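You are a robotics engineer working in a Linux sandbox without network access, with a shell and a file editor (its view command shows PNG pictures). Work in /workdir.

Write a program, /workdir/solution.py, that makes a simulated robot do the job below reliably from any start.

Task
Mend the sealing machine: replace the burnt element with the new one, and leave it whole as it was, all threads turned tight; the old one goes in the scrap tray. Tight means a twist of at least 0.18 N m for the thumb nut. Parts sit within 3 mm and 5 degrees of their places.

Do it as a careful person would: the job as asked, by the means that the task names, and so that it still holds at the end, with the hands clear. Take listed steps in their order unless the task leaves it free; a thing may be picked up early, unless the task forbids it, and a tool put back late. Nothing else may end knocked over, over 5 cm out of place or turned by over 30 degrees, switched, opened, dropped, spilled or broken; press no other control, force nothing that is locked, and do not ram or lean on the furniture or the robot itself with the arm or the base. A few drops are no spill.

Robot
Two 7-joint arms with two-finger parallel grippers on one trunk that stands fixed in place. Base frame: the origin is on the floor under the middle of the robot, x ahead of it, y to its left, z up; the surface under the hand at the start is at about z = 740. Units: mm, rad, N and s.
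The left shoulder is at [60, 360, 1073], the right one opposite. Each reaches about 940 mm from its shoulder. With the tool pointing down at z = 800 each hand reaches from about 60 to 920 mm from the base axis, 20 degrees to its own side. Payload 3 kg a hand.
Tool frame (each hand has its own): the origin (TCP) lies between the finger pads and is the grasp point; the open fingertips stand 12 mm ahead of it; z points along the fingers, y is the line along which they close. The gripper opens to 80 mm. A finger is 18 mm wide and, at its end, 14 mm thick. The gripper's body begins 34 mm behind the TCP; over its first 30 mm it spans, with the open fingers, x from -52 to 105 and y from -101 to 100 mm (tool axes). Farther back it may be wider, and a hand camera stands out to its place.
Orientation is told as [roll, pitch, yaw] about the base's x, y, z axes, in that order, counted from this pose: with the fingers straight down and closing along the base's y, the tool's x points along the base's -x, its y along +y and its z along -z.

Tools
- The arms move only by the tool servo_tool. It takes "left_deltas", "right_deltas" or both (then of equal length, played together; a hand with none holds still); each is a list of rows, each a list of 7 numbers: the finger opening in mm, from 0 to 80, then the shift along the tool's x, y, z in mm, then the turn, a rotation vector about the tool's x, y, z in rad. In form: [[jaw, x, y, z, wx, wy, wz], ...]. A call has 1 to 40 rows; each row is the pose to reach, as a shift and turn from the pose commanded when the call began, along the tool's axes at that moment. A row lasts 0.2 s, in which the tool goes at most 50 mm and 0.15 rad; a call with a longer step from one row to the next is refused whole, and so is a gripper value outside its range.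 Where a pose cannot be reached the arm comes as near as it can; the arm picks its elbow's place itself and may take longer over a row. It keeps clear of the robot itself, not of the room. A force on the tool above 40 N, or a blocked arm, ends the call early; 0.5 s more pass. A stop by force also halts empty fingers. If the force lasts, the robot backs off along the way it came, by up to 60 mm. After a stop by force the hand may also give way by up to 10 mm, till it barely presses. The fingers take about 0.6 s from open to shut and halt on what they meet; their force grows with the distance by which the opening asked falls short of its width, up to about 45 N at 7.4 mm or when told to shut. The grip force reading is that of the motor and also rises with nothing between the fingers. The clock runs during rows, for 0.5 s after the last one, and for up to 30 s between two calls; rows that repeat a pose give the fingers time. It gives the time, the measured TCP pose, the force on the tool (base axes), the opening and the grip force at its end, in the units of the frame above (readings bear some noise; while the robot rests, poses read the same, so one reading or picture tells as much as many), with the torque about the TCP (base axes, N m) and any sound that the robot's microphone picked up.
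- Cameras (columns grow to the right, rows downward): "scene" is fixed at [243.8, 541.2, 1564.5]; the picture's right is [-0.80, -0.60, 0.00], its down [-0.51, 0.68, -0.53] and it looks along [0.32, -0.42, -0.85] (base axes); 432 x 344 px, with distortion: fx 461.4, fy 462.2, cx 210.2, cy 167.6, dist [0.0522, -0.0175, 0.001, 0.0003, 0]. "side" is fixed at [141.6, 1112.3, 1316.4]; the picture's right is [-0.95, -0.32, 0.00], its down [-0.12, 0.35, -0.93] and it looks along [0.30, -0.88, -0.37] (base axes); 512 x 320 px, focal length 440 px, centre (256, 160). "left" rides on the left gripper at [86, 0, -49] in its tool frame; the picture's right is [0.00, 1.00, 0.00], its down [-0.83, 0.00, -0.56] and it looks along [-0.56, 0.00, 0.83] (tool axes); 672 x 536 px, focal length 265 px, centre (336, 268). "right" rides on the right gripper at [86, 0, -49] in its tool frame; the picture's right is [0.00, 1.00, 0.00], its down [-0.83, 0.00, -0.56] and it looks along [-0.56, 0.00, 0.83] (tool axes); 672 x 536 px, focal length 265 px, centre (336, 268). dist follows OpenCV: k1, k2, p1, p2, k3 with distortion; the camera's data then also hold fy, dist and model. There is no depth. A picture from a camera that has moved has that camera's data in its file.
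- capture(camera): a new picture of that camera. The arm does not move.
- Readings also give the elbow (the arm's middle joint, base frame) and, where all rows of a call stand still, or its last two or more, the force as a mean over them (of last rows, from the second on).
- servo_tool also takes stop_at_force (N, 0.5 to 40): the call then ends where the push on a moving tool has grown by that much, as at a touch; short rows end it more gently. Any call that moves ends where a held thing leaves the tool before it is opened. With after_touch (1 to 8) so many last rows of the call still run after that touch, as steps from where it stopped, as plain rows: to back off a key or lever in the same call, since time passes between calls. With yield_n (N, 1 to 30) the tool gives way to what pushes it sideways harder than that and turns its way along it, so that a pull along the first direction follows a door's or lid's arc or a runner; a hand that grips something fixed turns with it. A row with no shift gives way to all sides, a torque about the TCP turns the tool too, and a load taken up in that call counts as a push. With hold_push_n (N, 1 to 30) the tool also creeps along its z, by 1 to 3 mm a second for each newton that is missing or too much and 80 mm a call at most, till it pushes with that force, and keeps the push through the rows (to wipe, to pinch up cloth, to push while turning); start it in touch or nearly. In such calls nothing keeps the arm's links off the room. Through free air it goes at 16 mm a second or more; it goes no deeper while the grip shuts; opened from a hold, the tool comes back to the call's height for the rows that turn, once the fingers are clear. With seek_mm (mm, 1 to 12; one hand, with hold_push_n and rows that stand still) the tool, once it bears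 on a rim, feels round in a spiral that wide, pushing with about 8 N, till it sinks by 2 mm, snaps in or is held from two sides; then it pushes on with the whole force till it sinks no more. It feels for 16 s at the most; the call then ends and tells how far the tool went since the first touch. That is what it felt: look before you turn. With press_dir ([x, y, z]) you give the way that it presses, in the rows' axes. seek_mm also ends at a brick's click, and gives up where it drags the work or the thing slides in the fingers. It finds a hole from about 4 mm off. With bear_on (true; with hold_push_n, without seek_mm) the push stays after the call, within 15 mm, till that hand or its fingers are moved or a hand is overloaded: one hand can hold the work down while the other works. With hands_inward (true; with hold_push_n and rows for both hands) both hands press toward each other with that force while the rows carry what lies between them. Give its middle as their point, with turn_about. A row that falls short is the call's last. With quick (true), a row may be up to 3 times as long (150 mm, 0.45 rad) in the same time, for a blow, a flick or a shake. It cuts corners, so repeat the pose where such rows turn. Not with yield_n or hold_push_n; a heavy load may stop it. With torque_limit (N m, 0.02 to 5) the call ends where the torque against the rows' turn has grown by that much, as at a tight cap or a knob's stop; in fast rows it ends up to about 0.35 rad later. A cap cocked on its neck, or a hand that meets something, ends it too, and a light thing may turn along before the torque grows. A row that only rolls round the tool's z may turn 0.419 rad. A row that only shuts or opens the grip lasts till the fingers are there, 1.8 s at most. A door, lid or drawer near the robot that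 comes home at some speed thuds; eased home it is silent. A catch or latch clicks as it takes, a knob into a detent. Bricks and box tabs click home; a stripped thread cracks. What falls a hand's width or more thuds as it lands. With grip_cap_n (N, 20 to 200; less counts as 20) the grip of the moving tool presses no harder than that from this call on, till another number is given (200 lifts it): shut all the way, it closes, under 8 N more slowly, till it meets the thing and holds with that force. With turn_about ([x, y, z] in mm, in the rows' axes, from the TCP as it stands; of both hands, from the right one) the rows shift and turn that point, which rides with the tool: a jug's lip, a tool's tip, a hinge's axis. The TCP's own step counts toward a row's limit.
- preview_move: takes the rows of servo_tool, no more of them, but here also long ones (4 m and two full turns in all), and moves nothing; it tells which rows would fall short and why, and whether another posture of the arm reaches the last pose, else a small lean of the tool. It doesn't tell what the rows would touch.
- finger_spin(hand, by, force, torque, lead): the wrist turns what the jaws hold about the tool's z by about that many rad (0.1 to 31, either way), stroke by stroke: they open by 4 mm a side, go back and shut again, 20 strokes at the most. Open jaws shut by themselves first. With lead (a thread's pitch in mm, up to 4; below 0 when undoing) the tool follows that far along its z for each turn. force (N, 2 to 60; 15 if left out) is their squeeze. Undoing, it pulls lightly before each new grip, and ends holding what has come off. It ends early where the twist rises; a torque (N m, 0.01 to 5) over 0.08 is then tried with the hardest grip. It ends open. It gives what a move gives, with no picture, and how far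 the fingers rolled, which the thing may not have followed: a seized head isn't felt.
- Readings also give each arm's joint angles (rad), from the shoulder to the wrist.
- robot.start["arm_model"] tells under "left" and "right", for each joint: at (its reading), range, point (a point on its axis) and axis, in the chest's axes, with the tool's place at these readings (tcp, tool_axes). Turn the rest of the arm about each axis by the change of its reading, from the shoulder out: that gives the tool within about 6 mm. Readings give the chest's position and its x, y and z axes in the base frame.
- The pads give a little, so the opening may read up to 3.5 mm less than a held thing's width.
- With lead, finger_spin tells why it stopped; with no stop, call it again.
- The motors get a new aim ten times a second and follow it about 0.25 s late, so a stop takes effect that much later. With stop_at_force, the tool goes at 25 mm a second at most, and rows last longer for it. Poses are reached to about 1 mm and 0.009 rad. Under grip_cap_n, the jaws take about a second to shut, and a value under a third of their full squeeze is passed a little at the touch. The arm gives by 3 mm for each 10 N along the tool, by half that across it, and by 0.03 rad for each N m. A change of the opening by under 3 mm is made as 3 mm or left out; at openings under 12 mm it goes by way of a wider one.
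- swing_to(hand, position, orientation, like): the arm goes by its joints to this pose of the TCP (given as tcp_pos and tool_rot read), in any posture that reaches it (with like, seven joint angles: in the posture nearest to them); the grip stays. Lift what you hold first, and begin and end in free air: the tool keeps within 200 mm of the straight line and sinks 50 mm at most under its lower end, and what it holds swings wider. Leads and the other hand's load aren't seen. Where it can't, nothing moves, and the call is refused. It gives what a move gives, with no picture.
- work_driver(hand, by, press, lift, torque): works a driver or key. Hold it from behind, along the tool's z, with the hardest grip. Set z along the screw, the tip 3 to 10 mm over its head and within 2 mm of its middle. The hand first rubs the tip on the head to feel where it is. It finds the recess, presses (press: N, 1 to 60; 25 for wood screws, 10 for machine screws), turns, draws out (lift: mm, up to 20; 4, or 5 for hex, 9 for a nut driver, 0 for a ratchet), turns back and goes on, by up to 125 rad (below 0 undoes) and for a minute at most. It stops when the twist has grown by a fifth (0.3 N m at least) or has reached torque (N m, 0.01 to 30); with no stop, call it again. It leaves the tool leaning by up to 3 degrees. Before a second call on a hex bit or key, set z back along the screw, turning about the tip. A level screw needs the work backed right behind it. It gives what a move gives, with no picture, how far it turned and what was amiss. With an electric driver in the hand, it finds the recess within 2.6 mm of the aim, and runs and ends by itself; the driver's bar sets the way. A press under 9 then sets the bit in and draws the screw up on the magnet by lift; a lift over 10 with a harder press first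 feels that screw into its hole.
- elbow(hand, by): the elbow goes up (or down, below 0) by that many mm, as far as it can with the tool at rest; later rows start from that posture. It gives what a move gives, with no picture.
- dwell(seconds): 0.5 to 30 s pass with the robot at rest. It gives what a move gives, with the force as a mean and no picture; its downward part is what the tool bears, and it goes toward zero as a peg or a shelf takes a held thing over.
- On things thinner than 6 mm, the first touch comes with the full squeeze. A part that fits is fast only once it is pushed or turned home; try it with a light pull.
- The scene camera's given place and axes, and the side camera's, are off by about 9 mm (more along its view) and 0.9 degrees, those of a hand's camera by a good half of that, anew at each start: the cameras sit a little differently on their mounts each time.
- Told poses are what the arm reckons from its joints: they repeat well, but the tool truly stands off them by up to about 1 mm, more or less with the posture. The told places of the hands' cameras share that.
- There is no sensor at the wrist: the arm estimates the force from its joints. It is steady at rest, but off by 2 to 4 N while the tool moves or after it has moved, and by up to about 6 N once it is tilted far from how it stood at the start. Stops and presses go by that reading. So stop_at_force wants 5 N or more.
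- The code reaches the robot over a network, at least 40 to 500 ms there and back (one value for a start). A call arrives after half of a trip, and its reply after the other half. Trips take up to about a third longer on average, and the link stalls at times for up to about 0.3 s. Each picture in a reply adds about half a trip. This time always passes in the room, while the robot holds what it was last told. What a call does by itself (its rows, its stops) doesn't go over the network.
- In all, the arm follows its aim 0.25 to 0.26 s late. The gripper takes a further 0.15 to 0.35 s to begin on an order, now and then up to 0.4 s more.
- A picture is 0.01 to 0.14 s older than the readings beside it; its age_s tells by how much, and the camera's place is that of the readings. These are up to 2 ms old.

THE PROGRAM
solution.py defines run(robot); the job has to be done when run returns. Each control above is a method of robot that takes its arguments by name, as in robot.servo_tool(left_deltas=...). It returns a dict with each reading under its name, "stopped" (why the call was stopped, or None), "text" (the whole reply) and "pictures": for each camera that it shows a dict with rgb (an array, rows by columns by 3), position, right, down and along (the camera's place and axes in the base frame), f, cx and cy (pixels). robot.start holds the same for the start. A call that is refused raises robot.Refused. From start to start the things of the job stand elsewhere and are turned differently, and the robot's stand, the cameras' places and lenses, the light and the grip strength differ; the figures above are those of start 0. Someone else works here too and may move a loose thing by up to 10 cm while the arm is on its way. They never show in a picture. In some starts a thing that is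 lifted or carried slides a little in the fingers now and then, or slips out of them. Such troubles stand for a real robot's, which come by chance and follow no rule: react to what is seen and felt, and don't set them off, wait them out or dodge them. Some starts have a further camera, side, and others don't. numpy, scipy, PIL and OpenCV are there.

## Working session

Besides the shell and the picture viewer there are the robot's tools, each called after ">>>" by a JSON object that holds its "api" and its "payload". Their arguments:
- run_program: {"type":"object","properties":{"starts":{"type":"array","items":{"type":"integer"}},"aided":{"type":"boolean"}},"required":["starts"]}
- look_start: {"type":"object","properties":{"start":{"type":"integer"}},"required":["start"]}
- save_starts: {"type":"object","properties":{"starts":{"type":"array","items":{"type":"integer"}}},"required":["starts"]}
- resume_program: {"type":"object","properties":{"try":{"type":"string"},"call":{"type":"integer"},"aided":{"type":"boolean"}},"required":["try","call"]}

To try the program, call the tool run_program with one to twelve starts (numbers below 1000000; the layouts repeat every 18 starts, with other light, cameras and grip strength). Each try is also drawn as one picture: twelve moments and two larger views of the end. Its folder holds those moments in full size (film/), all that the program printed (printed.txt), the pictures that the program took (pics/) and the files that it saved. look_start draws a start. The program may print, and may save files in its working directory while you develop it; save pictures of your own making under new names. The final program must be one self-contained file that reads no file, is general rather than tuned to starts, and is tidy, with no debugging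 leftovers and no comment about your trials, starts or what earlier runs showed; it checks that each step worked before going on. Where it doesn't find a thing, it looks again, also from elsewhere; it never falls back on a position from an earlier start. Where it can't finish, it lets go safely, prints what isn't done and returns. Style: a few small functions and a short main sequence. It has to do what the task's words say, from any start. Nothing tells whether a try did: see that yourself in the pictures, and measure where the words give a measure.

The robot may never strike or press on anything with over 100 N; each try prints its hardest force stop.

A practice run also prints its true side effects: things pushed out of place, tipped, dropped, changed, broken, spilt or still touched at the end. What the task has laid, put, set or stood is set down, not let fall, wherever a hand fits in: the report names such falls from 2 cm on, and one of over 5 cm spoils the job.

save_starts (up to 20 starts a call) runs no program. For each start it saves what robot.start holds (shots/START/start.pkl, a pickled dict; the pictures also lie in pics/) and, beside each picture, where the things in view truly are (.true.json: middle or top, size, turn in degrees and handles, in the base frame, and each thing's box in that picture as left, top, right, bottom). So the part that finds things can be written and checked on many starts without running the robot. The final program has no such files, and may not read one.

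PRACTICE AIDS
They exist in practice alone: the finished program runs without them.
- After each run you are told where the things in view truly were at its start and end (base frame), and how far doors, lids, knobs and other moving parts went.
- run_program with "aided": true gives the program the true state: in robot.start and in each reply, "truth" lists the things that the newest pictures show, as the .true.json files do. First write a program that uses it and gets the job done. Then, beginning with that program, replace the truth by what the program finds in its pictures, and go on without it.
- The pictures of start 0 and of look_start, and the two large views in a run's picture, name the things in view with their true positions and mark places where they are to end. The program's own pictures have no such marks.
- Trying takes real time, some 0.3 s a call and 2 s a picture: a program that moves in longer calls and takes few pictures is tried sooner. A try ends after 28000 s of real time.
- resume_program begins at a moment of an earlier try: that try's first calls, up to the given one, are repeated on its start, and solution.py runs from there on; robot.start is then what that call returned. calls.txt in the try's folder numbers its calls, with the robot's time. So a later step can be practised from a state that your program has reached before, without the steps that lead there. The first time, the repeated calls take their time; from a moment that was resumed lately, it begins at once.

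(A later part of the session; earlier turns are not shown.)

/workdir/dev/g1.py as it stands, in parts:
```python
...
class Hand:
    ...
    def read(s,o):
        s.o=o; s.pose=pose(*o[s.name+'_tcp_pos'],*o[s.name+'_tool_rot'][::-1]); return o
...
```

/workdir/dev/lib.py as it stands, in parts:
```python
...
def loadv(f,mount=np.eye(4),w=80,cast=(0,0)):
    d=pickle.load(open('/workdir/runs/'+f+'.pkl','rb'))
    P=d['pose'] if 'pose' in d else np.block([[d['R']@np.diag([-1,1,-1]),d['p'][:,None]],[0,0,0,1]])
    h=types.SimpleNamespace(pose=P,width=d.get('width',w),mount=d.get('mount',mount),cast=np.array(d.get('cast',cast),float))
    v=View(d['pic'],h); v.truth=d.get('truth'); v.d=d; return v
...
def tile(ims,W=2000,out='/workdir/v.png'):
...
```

```bash
cd /workdir; ls; ls src dev runs; cat src/1_head.py src/2_shapes.py
```

```text
dev
m_scene.png
pics
runs
shots
solution.py
src
start0
v.png
v2.png
dev:
P1.pkl
P2.pkl
P3.pkl
base.py
cal011.pkl
e1.py
e2.py
e3.py
e4.py
e5.py
e6.py
e7.py
e8.py
fit1.py
fit2.py
fit3.py
fit4.py
g1.py
lib.py
meas.py
mont.py
t1.py
t2.py
t3.py
t4.py
util.py

runs:
002_start0
003_start0
004_start0
005_start0
006_start0
007_start0
008_start0
009_start0
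010_start1
010_start2
010_start3
010_start4
010_start5
010_start6
011_start1
011_start13
011_start14
011_start16
011_start4
011_start9
012_start0
013_start0

src:
1_head.py
2_shapes.py
3_vision.py
"""Replace the burnt element of the sealing machine.

Lengths are in mm, angles in rad. A pose is a 4 x 4 matrix with z up. A hand's pose lies at its
TCP, with x pointing away from its camera. A thing's pose lies at the middle of its underside,
with x along its length; the machine's lies at the middle of its bed, with x toward the hinge.
"""
from itertools import product

import cv2
import numpy as np
from numpy.linalg import inv, norm
from scipy import ndimage
from scipy.optimize import least_squares
from scipy.spatial import ConvexHull
from scipy.spatial.transform import Rotation

TABLE = 740
RANDOM = np.random.default_rng(0)


class Trouble(Exception):
    """A step did not work out."""


# ---------------------------------------------------------------- poses

def pose(x=0, y=0, z=0, yaw=0, pitch=0, roll=0):
    matrix = np.eye(4)
    matrix[:3, :3] = Rotation.from_euler("xyz", [roll, pitch, yaw]).as_matrix()
    matrix[:3, 3] = x, y, z
    return matrix


def coords(matrix):
    """The arguments of pose() that give this matrix."""
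    return np.r_[matrix[:3, 3], Rotation.from_matrix(matrix[:3, :3]).as_euler("xyz")[::-1]]


def apply(matrix, points):
    return np.asarray(points, float) @ matrix[:3, :3].T + matrix[:3, 3]


def level(matrix, z=None):
    """The same pose without its tilt, and at the height z if that is given."""
    x, y, height, yaw = coords(matrix)[:4]
    return pose(x, y, height if z is None else z, yaw)


def wrap(angle):
    return (angle + np.pi) % (2 * np.pi) - np.pi


HALF_TURN = pose(yaw=np.pi)


# ---------------------------------------------------------------- shapes

class Solid:
    """A convex body: its faces hide things, and its edges can be matched to a picture."""

    def __init__(self, points):
        hull = ConvexHull(points)
        self.faces = np.unique(hull.equations.round(4), axis=0)
        face, corner = np.nonzero(hull.neighbors > np.arange(len(hull.neighbors))[:, None])
        normals = hull.equations[np.c_[face, hull.neighbors[face, corner]], :3]
        ends = hull.points[hull.simplices[face[:, None], (corner[:, None] + [1, 2]) % 3]]
        bend = (normals[:, 0] * normals[:, 1]).sum(1)
        real = bend < 0.9999
        self.ends, self.normals, self.sharp = ends[real], normals[real], bend[real] < 0.5

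    def edges(self, eye):
        """End points of the outline and the sharp edges, as seen from eye."""
        facing = (self.normals * (eye - self.ends[:, :1])).sum(2) > 0
        return self.ends[np.where(self.sharp, facing.any(1), facing.sum(1) == 1)]

    def hides(self, points, eye):
        start = points @ self.faces[:, :3].T + self.faces[:, 3] + 0.25
        slope = (eye - points) @ self.faces[:, :3].T + 1e-9
        enter = np.where(slope < 0, -start / slope, 0).max(1, initial=0)
        leave = np.where(slope > 0, -start / slope, 1).min(1, initial=1)
        return enter < leave


def block(x, y, z, radius=0):
    """A box with rounded edges. x, y and z are ranges; a single number means both ways."""
    spans = [sorted(s) if np.ndim(s) else (-s, s) for s in (x, y, z)]
    corners = np.array(list(product(*[(low + radius, high - radius) for low, high in spans])))
    turn = np.arange(16) * np.pi / 8
    ring = np.c_[np.cos(turn), np.sin(turn), 0 * turn] * radius
    ball = np.vstack([np.roll(ring, k, axis=1) for k in range(3)])
    return Solid((corners[:, None] + ball).reshape(-1, 3))


def disc(x, radius, z):
    """An upright cylinder; a very thin one serves as the rim of a hole."""
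    turn = np.arange(24) * np.pi / 12
    return Solid([(x + radius * np.cos(a), radius * np.sin(a), h) for a in turn for h in z])


def fingers(width):
    """Generous outlines of a gripper, in its hand's frame."""
    solids = [block((-33, 52), 101, (37, 90))]
    for side in (1, -1):
        for rings in ((-12.5, -1, 15), (8, -1, 17)), ((8, 6, 17), (22, 15, 28), (45, 0, 28)):
            solids.append(Solid([(x, side * (width / 2 + y), z) for x in (-11, 11)
                                 for z, *span in rings for y in span]))
    return solids


BOTH = (1, -1)
MACHINE = ([block((-145, 184.6), 39.8, (-48.6, 0), 4.9), block(102, 9.1, (0.2, 0.25)),
            block((-115, 35), (-40.2, -40.15), (-43.3, -8.9))]
           + [block((149.3, 176.7), (20 * s, 25.8 * s), (0, 52.8)) for s in BOTH]
           + [disc(117 * s, 3, (0, 17)) for s in BOTH] + [disc(92 * s, 1.9, (0, 9)) for s in BOTH])
ELEMENT = ([block(84, 6.9, (0, 8.9))] + [disc(92 * s, 7.4, (0, 4.2)) for s in BOTH]
           + [disc(92 * s, 2.5, (4.2, 4.25)) for s in BOTH])
COVER = [block(80, 10.4, (1.5, 12.4))] + [block(80, (10.4 * s, 19 * s), (0, 1.5)) for s in BOTH]
FRAME = [solid for s in BOTH for solid in (
    block((102.3 * s, 133 * s), 24, (0, 2.5)), block(102.3, (11.6 * s, 24 * s), (0, 2.5)),
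    block(95, (21.7 * s, 24 * s), (2.5, 10.1)), disc(117 * s, 3.85, (2.5, 2.55)))]
NUT = [disc(0, 12.75, (0, 12)), disc(0, 3.3, (12, 12.05))]
ARM = [block((-178.4, 126), 16.2, (13.4, 35.2), 2.6), block((70.7, 151.7), 20.5, (22.8, 45.4), 6.7),
       block((-166, -160), 30, (24, 30), 2.9)]
TRAY = [block(124.5, 49.5, (24.45, 24.5)), block(121, 46, (1.95, 2))]


# Colours are tests on a = log(red / green) and b = log(blue / green), both counted from the
# table's, and on the log of the brightness against the surroundings.
COLOURS = {
    "blue": lambda a, b, light: (b - a > 0.25) | ((light < -0.3) & (np.hypot(a, b) < 0.2)),
    "red": lambda a, b, light: a > 0.6,
    "orange": lambda a, b, light: (b < -0.4) & (a > 0.15) & (a < 0.6),
    "brass": lambda a, b, light: (b < -0.55) & (a < 0.6),
    "white": lambda a, b, light: (light > 0.1) & (np.hypot(a, b) < 0.2),
    "dark": lambda a, b, light: (light < -0.1) & (np.hypot(a - 0.14, b + 0.15) < 0.2),
    "steel": lambda a, b, light: (np.abs(light) > 0.07) & (np.hypot(a, b) < 0.15),
}


class Thing:
    """Something that stands free or is borne by a carrier: a hand, or the machine."""

    def __init__(self, name, solids, colour, height=TABLE, symmetry=2):
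        self.name, self.solids, self.colour = name, solids, COLOURS[colour]
        self.height, self.symmetry = height, symmetry
        corners = np.vstack([solid.ends.reshape(-1, 3) for solid in solids])
        self.low, self.high = corners.min(0), corners.max(0)
        self.carrier = self.offset = None

    @property
    def pose(self):
        return self.offset if self.carrier is None else self.carrier.pose @ self.offset

    def put(self, place, carrier=None):
        self.carrier = carrier
        self.offset = place if carrier is None else inv(carrier.pose) @ place

    def covers(self, points, margin=0):
        """Which points lie within its outline as seen from above."""
        local = apply(inv(level(self.pose)), points)[..., :2]
        return ((local > self.low[:2] - margin) & (local < self.high[:2] + margin)).all(-1)


class Part(Thing):
    """A part of the machine.

    seat is its pose on the machine, and entry how far above that it is clear of everything.
    grip is the hand's pose on it, width the opening at which the fingers meet it.
    """

    def __init__(self, name, solids, colour, hand, seat, entry, grip, width, squeeze=200, **more):
        super().__init__(name, solids, colour, **more)
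        self.hand, self.seat, self.entry = hand, seat, entry
        self.grip, self.width, self.squeeze = grip, width, squeeze
```

```bash
cd /workdir; cat src/3_vision.py; cat dev/lib.py; cat dev/t3.py
```

```text
# ---------------------------------------------------------------- pictures

CELL = 3
GRID = np.mgrid[150:990:CELL, -780:870:CELL, 0:1.0][..., 0].transpose(1, 2, 0)


def told_pose(picture):
    matrix = pose(*picture["position"])
    axes = np.c_[picture["right"], picture["down"], picture["along"]]
    matrix[:3, :3] = Rotation.from_matrix(axes).as_matrix()
    return matrix


class View:
    """One picture of a hand's camera."""

    def __init__(self, picture, hand):
        self.rgb, self.hand = picture["rgb"], hand
        self.focal, self.centre = picture["f"], np.array([picture["cx"], picture["cy"]])
        self.told = told_pose(picture)
        self.gripper = hand.pose, fingers(hand.width)
        shade = cv2.GaussianBlur(12 * np.sqrt(self.rgb.astype("f4") + 4), (0, 0), 0.7)
        self.slopes = [cv2.Sobel(shade, -1, *d) / 8 for d in ((1, 0), (0, 1))]

    @property
    def camera(self):
        return self.told @ self.hand.mount

    def project(self, points):
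        """Pixels of points in the base frame, their depths, and whether they are in the picture."""
        local = apply(inv(self.camera), points)
        depth = np.maximum(local[..., 2], 1)
        pixels = self.centre + self.focal * local[..., :2] / depth[..., None]
        inside = (depth > 15) & (np.abs(pixels - self.centre) < self.centre - 3).all(-1)
        return pixels, depth, inside

    def hidden(self, points, bodies):
        """Which points lie behind the gripper or behind bodies, a list of (pose, solids)."""
        hidden = np.zeros(len(points), bool)
        for place, solids in [self.gripper, *bodies]:
            local, eye = apply(inv(place), points), apply(inv(place), self.camera[:3, 3])
            for solid in solids:
                hidden[~hidden] = solid.hides(local[~hidden], eye)
        return hidden

    def from_above(self, z):
        """Colours a, b and log brightness on the GRID at height z, and which cells are seen."""
        points = GRID + [0, 0, z]
        pixels, _, seen = self.project(points)
        seen[seen] = ~self.hidden(points[seen], [])
        red, green, blue = np.log(sample(cv2.blur(self.rgb, (2, 2)), pixels + 0.5) + 3.0).transpose(2, 0, 1)
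        return red - green - self.hand.cast[0], blue - green - self.hand.cast[1], green, seen

    def outline(self, bodies, others):
        """Points every few pixels along the visible edges of bodies, and the edges' directions."""
        eye = self.camera[:3, 3]
        ends = np.vstack([apply(place, solid.edges(apply(inv(place), eye)))
                          for place, solids in bodies for solid in solids])
        counts = np.ceil(norm(ends[:, 1] - ends[:, 0], axis=1) / 0.7).astype(int)
        steps = np.repeat((ends[:, 1] - ends[:, 0]) / counts[:, None], counts, axis=0)
        number = np.arange(len(steps)) - np.repeat(np.cumsum(counts) - counts, counts)
        points = np.repeat(ends[:, 0], counts, axis=0) + (number[:, None] + 0.5) * steps
        pixels, _, inside = self.project(points)
        run = np.cumsum(norm(self.project(points + steps)[0] - pixels, axis=1) * inside)
        keep = np.diff(run // 4, prepend=0) > 0
        keep[keep] = ~self.hidden(points[keep], [*bodies, *others])
        return points[keep], steps[keep]

    def probe(self, origin, bodies, others, reach):
        """Edge strength across the outline, reach pixels both ways in steps of a half, and the
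        pixels by which each outline point moves for each coordinate of the pose origin."""
        points, steps = self.outline(bodies, others)
        if len(points) < 12:
            raise Trouble("too little is in view")
        pixels, depth, _ = self.project(points)
        plane = np.cross(points - self.camera[:3, 3], steps)
        plane /= norm(plane @ self.camera[:3, :2], axis=1, keepdims=True) + 1e-9
        across = plane @ self.camera[:3, :2]
        shift = plane @ origin[:3, :3] * (self.focal / depth)[:, None]
        motion = np.c_[shift, np.cross(apply(inv(origin), points), shift)[:, ::-1]]
        line = pixels[:, None] + np.arange(-2 * reach, 2 * reach + 1)[:, None] / 2 * across[:, None]
        along = across[:, None, ::-1] * [1, -1]
        gx, gy = [sum(sample(slope, line + k * along) for k in (-1.2, 0, 1.2)) / 3
                  for slope in self.slopes]
        nx, ny = across.T[..., None, None]
        strength = norm(gx * nx + gy * ny, axis=2) - 0.7 * norm(gy * nx - gx * ny, axis=2)
        return ndimage.white_tophat(np.maximum(strength, 0), (1, 15)), motion


def sample(image, pixels):
    return cv2.remap(image, pixels.astype("f4"), None, cv2.INTER_CUBIC)


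def best_guess(strength, motion, spread):
    """The change of pose within spread that lays the most of the outline on edges."""
    middle = strength.shape[1] // 2
    blur = np.median(norm(motion * spread, axis=1)) / 6
    merit = ndimage.gaussian_filter1d(strength / (strength + 6), max(blur, 0.8), axis=1)
    scaled = motion * (spread + 1e-6)
    leverage = (scaled @ inv(scaled.T @ scaled + 10 * np.eye(6)) * scaled).sum(1)
    leverage = np.minimum(leverage, 8 * leverage.mean())
    some = RANDOM.choice(len(motion), 400, p=leverage / leverage.sum())
    guesses = RANDOM.uniform(-1, 1, (2500, 6)) * spread
    index = np.clip(2 * motion[some] @ guesses.T + middle + 0.5, 0, 2 * middle).astype(int)
    return guesses[np.take_along_axis(merit[some], index, 1).sum(0).argmax()]


def nearest_edges(strength):
    """For each outline point, the offset in pixels of the likeliest edge, and trust in it."""
    offsets = (np.arange(strength.shape[1]) - strength.shape[1] // 2)[1:-1] / 2
    left, top, right = strength[:, :-2], strength[:, 1:-1], strength[:, 2:]
    peaks = np.where((top > left) & (top >= right), top, 0)
    best = np.arange(len(top)), (np.sqrt(peaks) * np.exp(-(offsets / 2.5) ** 2)).argmax(1)
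    fine = (left - right)[best] / np.minimum((left - 2 * top + right)[best], -1e-6) / 4
    return offsets[best[1]] + np.clip(fine, -0.5, 0.5), np.clip((peaks[best] - 0.7) / 3, 0, 1)


def fit(view, guess, pieces, spread, others=()):
    """Refine the pose of pieces, a list of (offset, solids), that is known to within spread.

    Returns the pose, and the share of the outline that lies on edges.
    """
    spread, place = np.array(spread, float), guess

    def probe(reach):
        return view.probe(place, [(place @ offset, s) for offset, s in pieces], others, reach)

    for reach, scale in (36, 1), (20, 0.5), (30, np.eye(6)[0]), (10, 0.2):
        place = place @ pose(*best_guess(*probe(reach), spread * scale))
    for width in 1.5, 0.8, 0.5:
        strength, motion = probe(4)
        offsets, trust = nearest_edges(strength)
        change, drift = np.zeros(6), coords(inv(guess) @ place)
        for _ in range(6):
            weight = trust / (1 + ((offsets - motion @ change) / width) ** 2) ** 2 / 4
            change = np.linalg.solve(motion.T * weight @ motion + np.diag(spread ** -2),
                                     motion.T @ (weight * offsets) - drift / spread ** 2)
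        place = place @ pose(*change)
    hits = trust * np.exp(-(offsets - motion @ change) ** 4)
    say = np.c_[np.ones(len(hits)), motion[:, :2] ** 2]
    return place, hits @ say / (say.sum(0) + 1e-9)


def candidates(view, thing, height, count=3):
    """Rough poses at which patches of the thing's colour and size lie at this height."""
    patches = np.ones(GRID.shape[:2], "f4")
    for z in np.percentile(thing.solids[0].ends[..., 2], [0, 100]):
        a, b, light, seen = view.from_above(height + z)
        around, share = (cv2.GaussianBlur(x * seen, (0, 0), 14) for x in (light, 1.0))
        mask = thing.colour(a, b, light - around / (share + 1e-6)) & seen
        patches *= ndimage.binary_fill_holes(ndimage.binary_closing(mask))
    middle, half = (thing.low + thing.high)[:2] / 2, (thing.high - thing.low)[:2] / 2
    steps = np.arange(-int(norm(half) / CELL) - 5, int(norm(half) / CELL) + 6) * CELL
    stencil = np.dstack([*np.meshgrid(steps, steps, indexing="ij"), np.zeros((len(steps),) * 2)])
    yaws = np.arange(0, np.pi, 0.05) if thing.symmetry < 3 else [0]
    scores = []
    for yaw in yaws:
        beyond = (np.abs(apply(pose(yaw=-yaw), stencil)[..., :2]) - half).max(-1)
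        inner, rim = beyond < 0, (beyond >= 0) & (beyond < 12)
        scores.append(cv2.filter2D(patches, -1, (inner / inner.sum() - rim / rim.sum()).astype("f4")))
    score, turn = np.max(scores, 0), np.argmax(scores, 0)
    for _ in range(count):
        cell = np.unravel_index(score.argmax(), score.shape)
        if score[cell] < 0.2:
            return
        for flip in (0, np.pi) if thing.symmetry == 1 else (0,):
            yield pose(*GRID[cell][:2], height, yaws[turn[cell]] - flip) @ pose(*-middle)
        score[norm(GRID - GRID[cell], axis=2) < 20] = 0

import sys,glob,pickle,types
for f in sorted(glob.glob('/workdir/src/[1-6]_*.py')): exec(compile(open(f).read(),f,'exec'))
np.set_printoptions(suppress=True,precision=2,linewidth=170)
S=np.array([1,1,1,1e3,1e3,1e3])
def loadv(f,mount=np.eye(4),w=80,cast=(0,0)):
    d=pickle.load(open('/workdir/runs/'+f+'.pkl','rb'))
    P=d['pose'] if 'pose' in d else np.block([[d['R']@np.diag([-1,1,-1]),d['p'][:,None]],[0,0,0,1]])
    h=types.SimpleNamespace(pose=P,width=d.get('width',w),mount=d.get('mount',mount),cast=np.array(d.get('cast',cast),float))
    v=View(d['pic'],h); v.truth=d.get('truth'); v.d=d; return v
def draw(v,bodies,others=(),z=2,crop=True):
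    pts=v.project(v.outline(bodies,others)[0])[0]; im=v.rgb[...,::-1]
    lo,hi=(np.maximum(pts.min(0)-12,0).astype(int),np.minimum(pts.max(0)+12,[672,536]).astype(int)) if crop else (np.array([0,0]),np.array([672,536]))
    im=cv2.resize(im[lo[1]:hi[1],lo[0]:hi[0]],None,fx=z,fy=z,interpolation=cv2.INTER_CUBIC)
    for q in (pts-lo+.5)*z-.5: cv2.circle(im,(int(q[0]*16),int(q[1]*16)),14,(0,255,0),-1,cv2.LINE_AA,4)
    return im[::-1,::-1]
def tile(ims,W=2000,out='/workdir/v.png'):
    rows=[];cur=[];w=0
    for im in ims:
        if w+im.shape[1]>W and cur: rows.append(cur); cur=[]; w=0
        cur.append(im); w+=im.shape[1]
    rows.append(cur); W=max(sum(i.shape[1] for i in r) for r in rows); o_=[]
    for r in rows:
        h=max(i.shape[0] for i in r); o=np.zeros((h,W,3),np.uint8); x=0
        for i in r: o[:i.shape[0],x:x+i.shape[1]]=i; x+=i.shape[1]
        o_.append(o)
    cv2.imwrite(out,np.vstack(o_))
def tr(v,name): return [t for t in v.truth if t['name']==name and 'centre' in t]
WHOLE=[(pose(),MACHINE),(pose(),COVER),(pose(z=2),FRAME),(pose(117,0,5),NUT),(pose(-117,0,5),NUT),(pose(z=13,yaw=np.pi),ARM)]
exec(open('/workdir/dev/lib.py').read())
S=[1,1,1,1e3,1e3,1e3]
def solve(V,P,G,w):
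    pts=np.array([[117,0,0],[-117,0,0],[0,60,0],[0,-60,0]])
    def res(x):
        X=pose(*x[:6]); M=G@pose(x[6],x[7],0,x[8])
        return np.r_[np.concatenate([(apply(v.told@X@inv(v.camera)@p,pts)-apply(M,pts)).ravel()*k for v,p,k in zip(V,P,w)]),x[:6]/[20,20,20,.03,.03,.03]]
    r=least_squares(res,np.zeros(9),x_scale=[1,1,1,.005,.005,.005,1,1,.005]); x=r.x
    return pose(*x[:6]),G@pose(x[6],x[7],0,x[8]),np.abs(r.fun[:-6]).max()
out={}
for s in (1,4,9,13,14,16):
  for h in ('left','right'):
    V=[loadv(f'011_start{s}/{h}_{k}') for k in ('c0','c2','s','c1')]
    t=tr(V[3],'clamp frame')[0]; a=np.radians(t['yaw']); a=a if np.sin(a)<0 else a+np.pi
    G=pose(*t['centre'][:2],798,a)
    F=[fit(v,G,WHOLE,[14,14,10,.05,.015,.015]) for v in V[:3]]
    X,M,e=solve(V,[f[0] for f in F],G,[1,1,.3])
    for v in V: v.camera=v.told@X
    F=[fit(v,M,WHOLE,[2,2,2,.01,.005,.005]) for v in V]
    X,M,e=solve(V,[f[0] for f in F[:3]],G,[1,1,.3])
    for v in V: v.camera=v.told@X
    f=fit(V[3],M,WHOLE,[4,4,1,.02,.004,.004])
    out[s,h]=X,M
    print(s,h,'X',coords(X)*S,'M',(coords(inv(G)@M)*S)[[0,1,3]],'res',round(e,2),'c1',coords(inv(M)@f[0])*S,np.array([f[1] for f in F]))
    N=np.array([coords(inv(V[0].hand)@V[0].told)*0+coords(inv(inv(V[2].hand)@V[2].told)@inv(v.hand)@v.told)*S for v in V]); print('      hand-vs-pic',np.abs(N).max(0))
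pickle.dump(out,open('/workdir/dev/cal011.pkl','wb'))
```

```bash
cd /workdir; cat dev/t4.py; cat dev/g1.py; cat dev/base.py; cat dev/e8.py
```

```text
exec(open('/workdir/dev/lib.py').read())
import time
cal=pickle.load(open('/workdir/dev/cal011.pkl','rb'))
ims=[]
for s in (1,4,9,13,14,16):
  for h in ('left','right'):
    v=loadv(f'011_start{s}/{h}_s')
    a,b,l,seen=v.from_above(740); m=seen&(np.abs(GRID[...,0]-600)<150)&(np.abs(GRID[...,1])<550); v.hand.cast[:]=np.median(a[m]),np.median(b[m])
    for T,pieces in ((Thing('m',MACHINE,'blue',798,1),WHOLE),(Thing('tray',TRAY,'red'),None) if h=='right' else (Thing('new',ELEMENT,'white',756),None)):
        if T.name!='m': v.hand.mount=cal[s,h][0]
        t0=time.time(); R=[]
        for c in candidates(v,T,T.height):
            p,q=fit(v,c,pieces or [(pose(),T.solids)],[20,20,10,.08,.015,.015] if T.name=='m' else [10,10,2,.06,.01,.01])
            R.append((q.prod(),q,c,p))
        R.sort(key=lambda r:-r[0]); b=R[0]; o=[r for r in R if norm((r[3]-b[3])[:3,3])>6]; print(s,h,T.name,coords(b[2])[[0,1,3]],'->',coords(b[3])[:4],b[1],'other',o[0][1] if o else '', coords(cal[s,h][1])[[0,1,3]] if T.name=='m' else '')

import numpy as np, cv2, pickle
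from scipy.spatial.transform import Rotation
FLIP=np.array([-1.,1,-1])
def pose(x=0,y=0,z=0,yaw=0,pitch=0,roll=0):
    m=np.eye(4); m[:3,:3]=Rotation.from_euler('xyz',[roll,pitch,yaw]).as_matrix(); m[:3,3]=x,y,z; return m
def twist(m): return np.r_[m[:3,3],Rotation.from_matrix(m[:3,:3]).as_rotvec()]
inv=np.linalg.inv
class Hand:
    def __init__(s,robot,name,side):
        s.robot,s.name,s.side=robot,name,side; s.jaw=80; s.read(robot.start)
    def read(s,o):
        s.o=o; s.pose=pose(*o[s.name+'_tcp_pos'],*o[s.name+'_tool_rot'][::-1]); return o
    def coords(s,m):
        roll,pitch,yaw=Rotation.from_matrix(m[:3,:3]).as_euler('xyz')
        mid=np.arctan2(m[1,3]-360*s.side,m[0,3]-60)-s.side*np.pi/4
        return np.r_[m[:3,3],mid+(yaw-mid+np.pi)%(2*np.pi)-np.pi,pitch,roll]
    def move(s,goal,step=45,**kw):
        a,b=s.coords(s.pose),s.coords(goal)
        n=int(max(np.linalg.norm((b-a)[:3])/step,np.linalg.norm((b-a)[3:])/.14))+1
        path=[pose(*c) for c in np.linspace(a,b,n+1)[1:]]
        for k in range(0,n,40):
            rows=[[s.jaw,*(twist(inv(s.pose)@m)*np.tile(FLIP,2)).tolist()] for m in path[k:k+40]]
            o=s.read(s.robot.servo_tool(**{s.name+'_deltas':rows},**kw))
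        print(s.name,n,(s.coords(s.pose)-b).round(4),o['time'],o['stopped'],file=open('log.txt','a'))
    def snap(s,name):
        o=s.robot.capture(camera=s.name); pic=o['pictures'][s.name]
        pickle.dump({'pic':pic,'truth':o.get('truth'),'pose':s.pose},open(name+'.pkl','wb')); return o
def run(robot):
    H=[Hand(robot,'left',1),Hand(robot,'right',-1)]
    T=list(robot.start['truth'])
    for h in H: h.move(pose(386,340*h.side,1110))
    for h in H: T+=h.snap(h.name+'_s')['truth']
    c=[t for t in T if t['name']=='burnt element' and 'centre' in t] or [t for t in T if t['name']=='clamp frame' and 'centre' in t]
    m=[t for t in T if t['name']=='sealing machine' and 'centre' in t][0]
    a=np.radians(m['yaw']); a=a if np.sin(a)<0 else a+np.pi
    x,y=c[0]['centre'][:2]
    for h in H:
        for k in range(3):
            h.move(pose(x,y,925,a+np.pi/2-h.side*k*np.pi/2)); h.snap(f'{h.name}_c{k}')
        for i in range(5): h.move(pose(x,y,925,a+np.pi/2-h.side*np.pi))
        h.move(pose(386,340*h.side,1110))
import numpy as np, cv2, json, pickle
from scipy.spatial.transform import Rotation as Rot
R0=np.diag([-1.,1,-1])
def rpy(r,p,y): return Rot.from_euler('xyz',[r,p,y]).as_matrix()@R0
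def down(yaw): return rpy(0,0,yaw)
CAMP=np.array([86.,0,-49])
class Hand:
    def __init__(s,robot,name):
        s.r=robot; s.n=name; s.take(robot.start); s.jaw=80 if s.width>78 else s.width; s.sync()
    def sync(s): s.cp,s.cR=s.p.copy(),s.R.copy()
    def take(s,o):
        s.o=o; s.p=np.array(o[s.n+'_tcp_pos']); s.R=rpy(*o[s.n+'_tool_rot']); s.width=o[s.n+'_width']; s.F=np.array(o[s.n+'_force']); s.T=np.array(o[s.n+'_wrist_torque']); s.q=o[s.n+'_joint angles']; return o
    def rows(s,poses,step=40,rstep=.12):
        out=[]; p0,Rp=s.cp,s.cR
        for p,R in poses:
            w=Rot.from_matrix(Rp.T@R).as_rotvec()
            n=max(1,int(np.ceil(max(np.linalg.norm(p-p0)/step,np.linalg.norm(w)/rstep))))
            for i in range(1,n+1):
                pi=p0+(p-p0)*i/n; Ri=Rp@Rot.from_rotvec(w*i/n).as_matrix()
                out.append((pi,Ri))
            p0,Rp=p,R
        return out
    def play(s,path,jaw=None,**kw):
        if jaw is not None: s.jaw=jaw
        for k in range(0,len(path),40):
            rows=[[float(s.jaw),*map(float,s.cR.T@(p-s.cp)),*map(float,Rot.from_matrix(s.cR.T@R).as_rotvec())] for p,R in path[k:k+40]]
            o=s.take(s.r.servo_tool(**{s.n+'_deltas':rows},**kw))
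            if o['stopped']: print('STOP',o['stopped'][:90]); s.sync(); break
            s.cp,s.cR=path[k:k+40][-1]
        return o
    def go(s,p,R=None,jaw=None,step=40,rstep=.12,**kw):
        R=s.cR if R is None else R; p=np.array(p,float)
        o=s.play(s.rows([(p,R)],step,rstep),jaw,**kw)
        print(s.n,'go',p.round(1),'err',(s.p-p).round(1),np.round(Rot.from_matrix(s.R@R.T).as_rotvec(),3),'F',s.F,'T',s.T,'w',s.width,'t',o['time'])
        return o
    def raw(s,rows,**kw):
        o=s.take(s.r.servo_tool(**{s.n+'_deltas':[[float(x) for x in r] for r in rows]},**kw)); r=rows[-1]
        if o['stopped']: print('STOP',o['stopped'][:120]); s.sync()
        else: s.cp=s.cp+s.cR@np.array(r[1:4],float); s.cR=s.cR@Rot.from_rotvec(r[4:7]).as_matrix(); s.jaw=r[0]
        return o
    def grip(s,jaw,**kw):
        s.jaw=jaw
        o=s.take(s.r.servo_tool(**{s.n+'_deltas':[[jaw,0,0,0,0,0,0]]*2},**kw)); print('grip',jaw,s.width,o[s.n+'_gripper_force'],s.F,s.T); return o
    def snap(s,name):
        o=s.r.capture(camera=s.n); pic=o['pictures'][s.n]
        pickle.dump({'pic':pic,'truth':o.get('truth'),'p':s.p,'R':s.R},open(name+'.pkl','wb')); cv2.imwrite(name+'.png',pic['rgb'][...,::-1]); return o
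    def camgo(s,c,R,**kw): return s.go(np.array(c)-R@CAMP,R,**kw)
def things(o,name): return [t for t in o['truth'] if t['name']==name and 'centre' in t]
def look(H,c,yaw,pitch,name,roll=0):
    H.camgo(c,rpy(roll,pitch,yaw)); return H.snap(name)
a0=np.radians(-116.3); EX=np.array([np.cos(a0),np.sin(a0),0]); EY=np.array([-EX[1],EX[0],0]); C0=np.array([574,33.3,0.])
def W(u,v,z): return C0+u*EX+v*EY+[0,0,z]
def dwell(H,t=1):
    o=H.take(H.r.dwell(seconds=t)); print('dwell',H.F,H.T,H.p); return o
def tr(o):
    for t in o['truth']:
        if 'size' in t and 'centre' in t and t['name'] not in('leaflet',): print('   ',t['name'],t['centre'],t['size'],t['yaw'],t['tilt'],t['foot_top_z'])

def nuts(o): print('  nuts',[(t['centre'],t['yaw'],t['tilt']) for t in things(o,'thumb nut')], [(t['centre'],t['yaw']) for t in things(o,'clamp frame')])
def extra(o): return [l for l in o['text'].split('\n') if not l.startswith(('left','right','chest','time'))]
def run(robot):
    L=Hand(robot,'left'); L.jaw=34; np.set_printoptions(suppress=True,precision=2)
    L.go([625.6,137.6,829],down(a0+1.5),step=20); S=np.pi; n=8
    for k in range(10):
        o=L.raw([[0,0,0,0,0,0,0]]+[[0,0,0,.5*i/n,0,0,S*i/n] for i in range(1,n+1)]+[[34,0,0,.5,0,0,S]]+[[34,0,0,.5,0,0,S-S*i/n] for i in range(1,n+1)])
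    nuts(L.snap('k0'))
    L.grip(0); T=[]
    for k in range(4):
        o=L.raw([[0,0,0,0,0,0,.3*i] for i in (1,2)]); T.append(L.T[2])
    print(T,L.F); L.grip(34);  L.raw([[34,0,0,0,0,0,-.4*i] for i in range(1,7)]); nuts(L.snap('k1')); L.grip(0)
    for k in range(45):
        o=L.raw([[0,0,0,0,0,0,.07]]*2); print(o['left_tool_rot'][2],L.T[2],L.F[2],L.width,extra(o) or '',end=' | ')
        if o['stopped']: break
    L.grip(34); L.go(L.cp+[0,0,70]); nuts(L.snap('kk'))
```

View /workdir/start0/pics/000_scene.png

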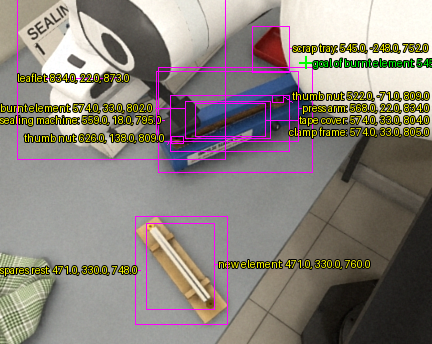

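```bash
cd /workdir; python3 - <<'E'
exec(open('/workdir/dev/lib.py').read())
ims=[]
for s in (1,4,14):
    for h in ('left','right'):
        v=loadv(f'011_start{s}/{h}_s'); ims.append(v.rgb[::-1,::-1,::-1])
tile(ims,W=2100)
v=loadv('011_start4/left_s')
for t in v.truth: print({k:t[k] for k in t if k in('name','centre','size','yaw','foot_top_z')})
E
```

```text
{'name': 'sealing machine', 'centre': [648.0, 54.0, 795.0], 'size': [330.0, 92.0, 111.0], 'yaw': -133.0, 'foot_top_z': [740.0, 851.0]}
{'name': 'new element', 'centre': [670.0, 373.0, 760.0], 'size': [199.0, 15.0, 9.0], 'yaw': -21.0, 'foot_top_z': [756.0, 765.0]}
{'name': 'tape cover', 'centre': [666.0, 65.0, 804.0], 'size': [160.0, 38.0, 13.0], 'yaw': -133.0, 'foot_top_z': [798.0, 811.0]}
{'name': 'clamp frame', 'centre': [666.0, 65.0, 805.0], 'size': [266.0, 48.0, 10.0], 'yaw': -133.0, 'foot_top_z': [800.0, 810.0]}
{'name': 'press arm', 'centre': [657.0, 55.0, 834.0], 'size': [330.0, 60.0, 46.0], 'yaw': -133.0, 'foot_top_z': [811.0, 857.0]}
{'name': 'thumb nut', 'centre': [746.0, 151.0, 809.0], 'size': [26.0, 26.0, 12.0], 'yaw': -133.0, 'foot_top_z': [803.0, 815.0]}
{'name': 'thumb nut', 'centre': [587.0, -21.0, 809.0], 'size': [26.0, 26.0, 12.0], 'yaw': -133.0, 'foot_top_z': [803.0, 815.0]}
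{'name': 'burnt element', 'centre': [666.0, 65.0, 802.0], 'size': [199.0, 15.0, 9.0], 'yaw': -133.0, 'foot_top_z': [798.0, 807.0]}
{'name': 'scrap tray', 'size': [90.0, 240.0], 'yaw': 78.0}
```

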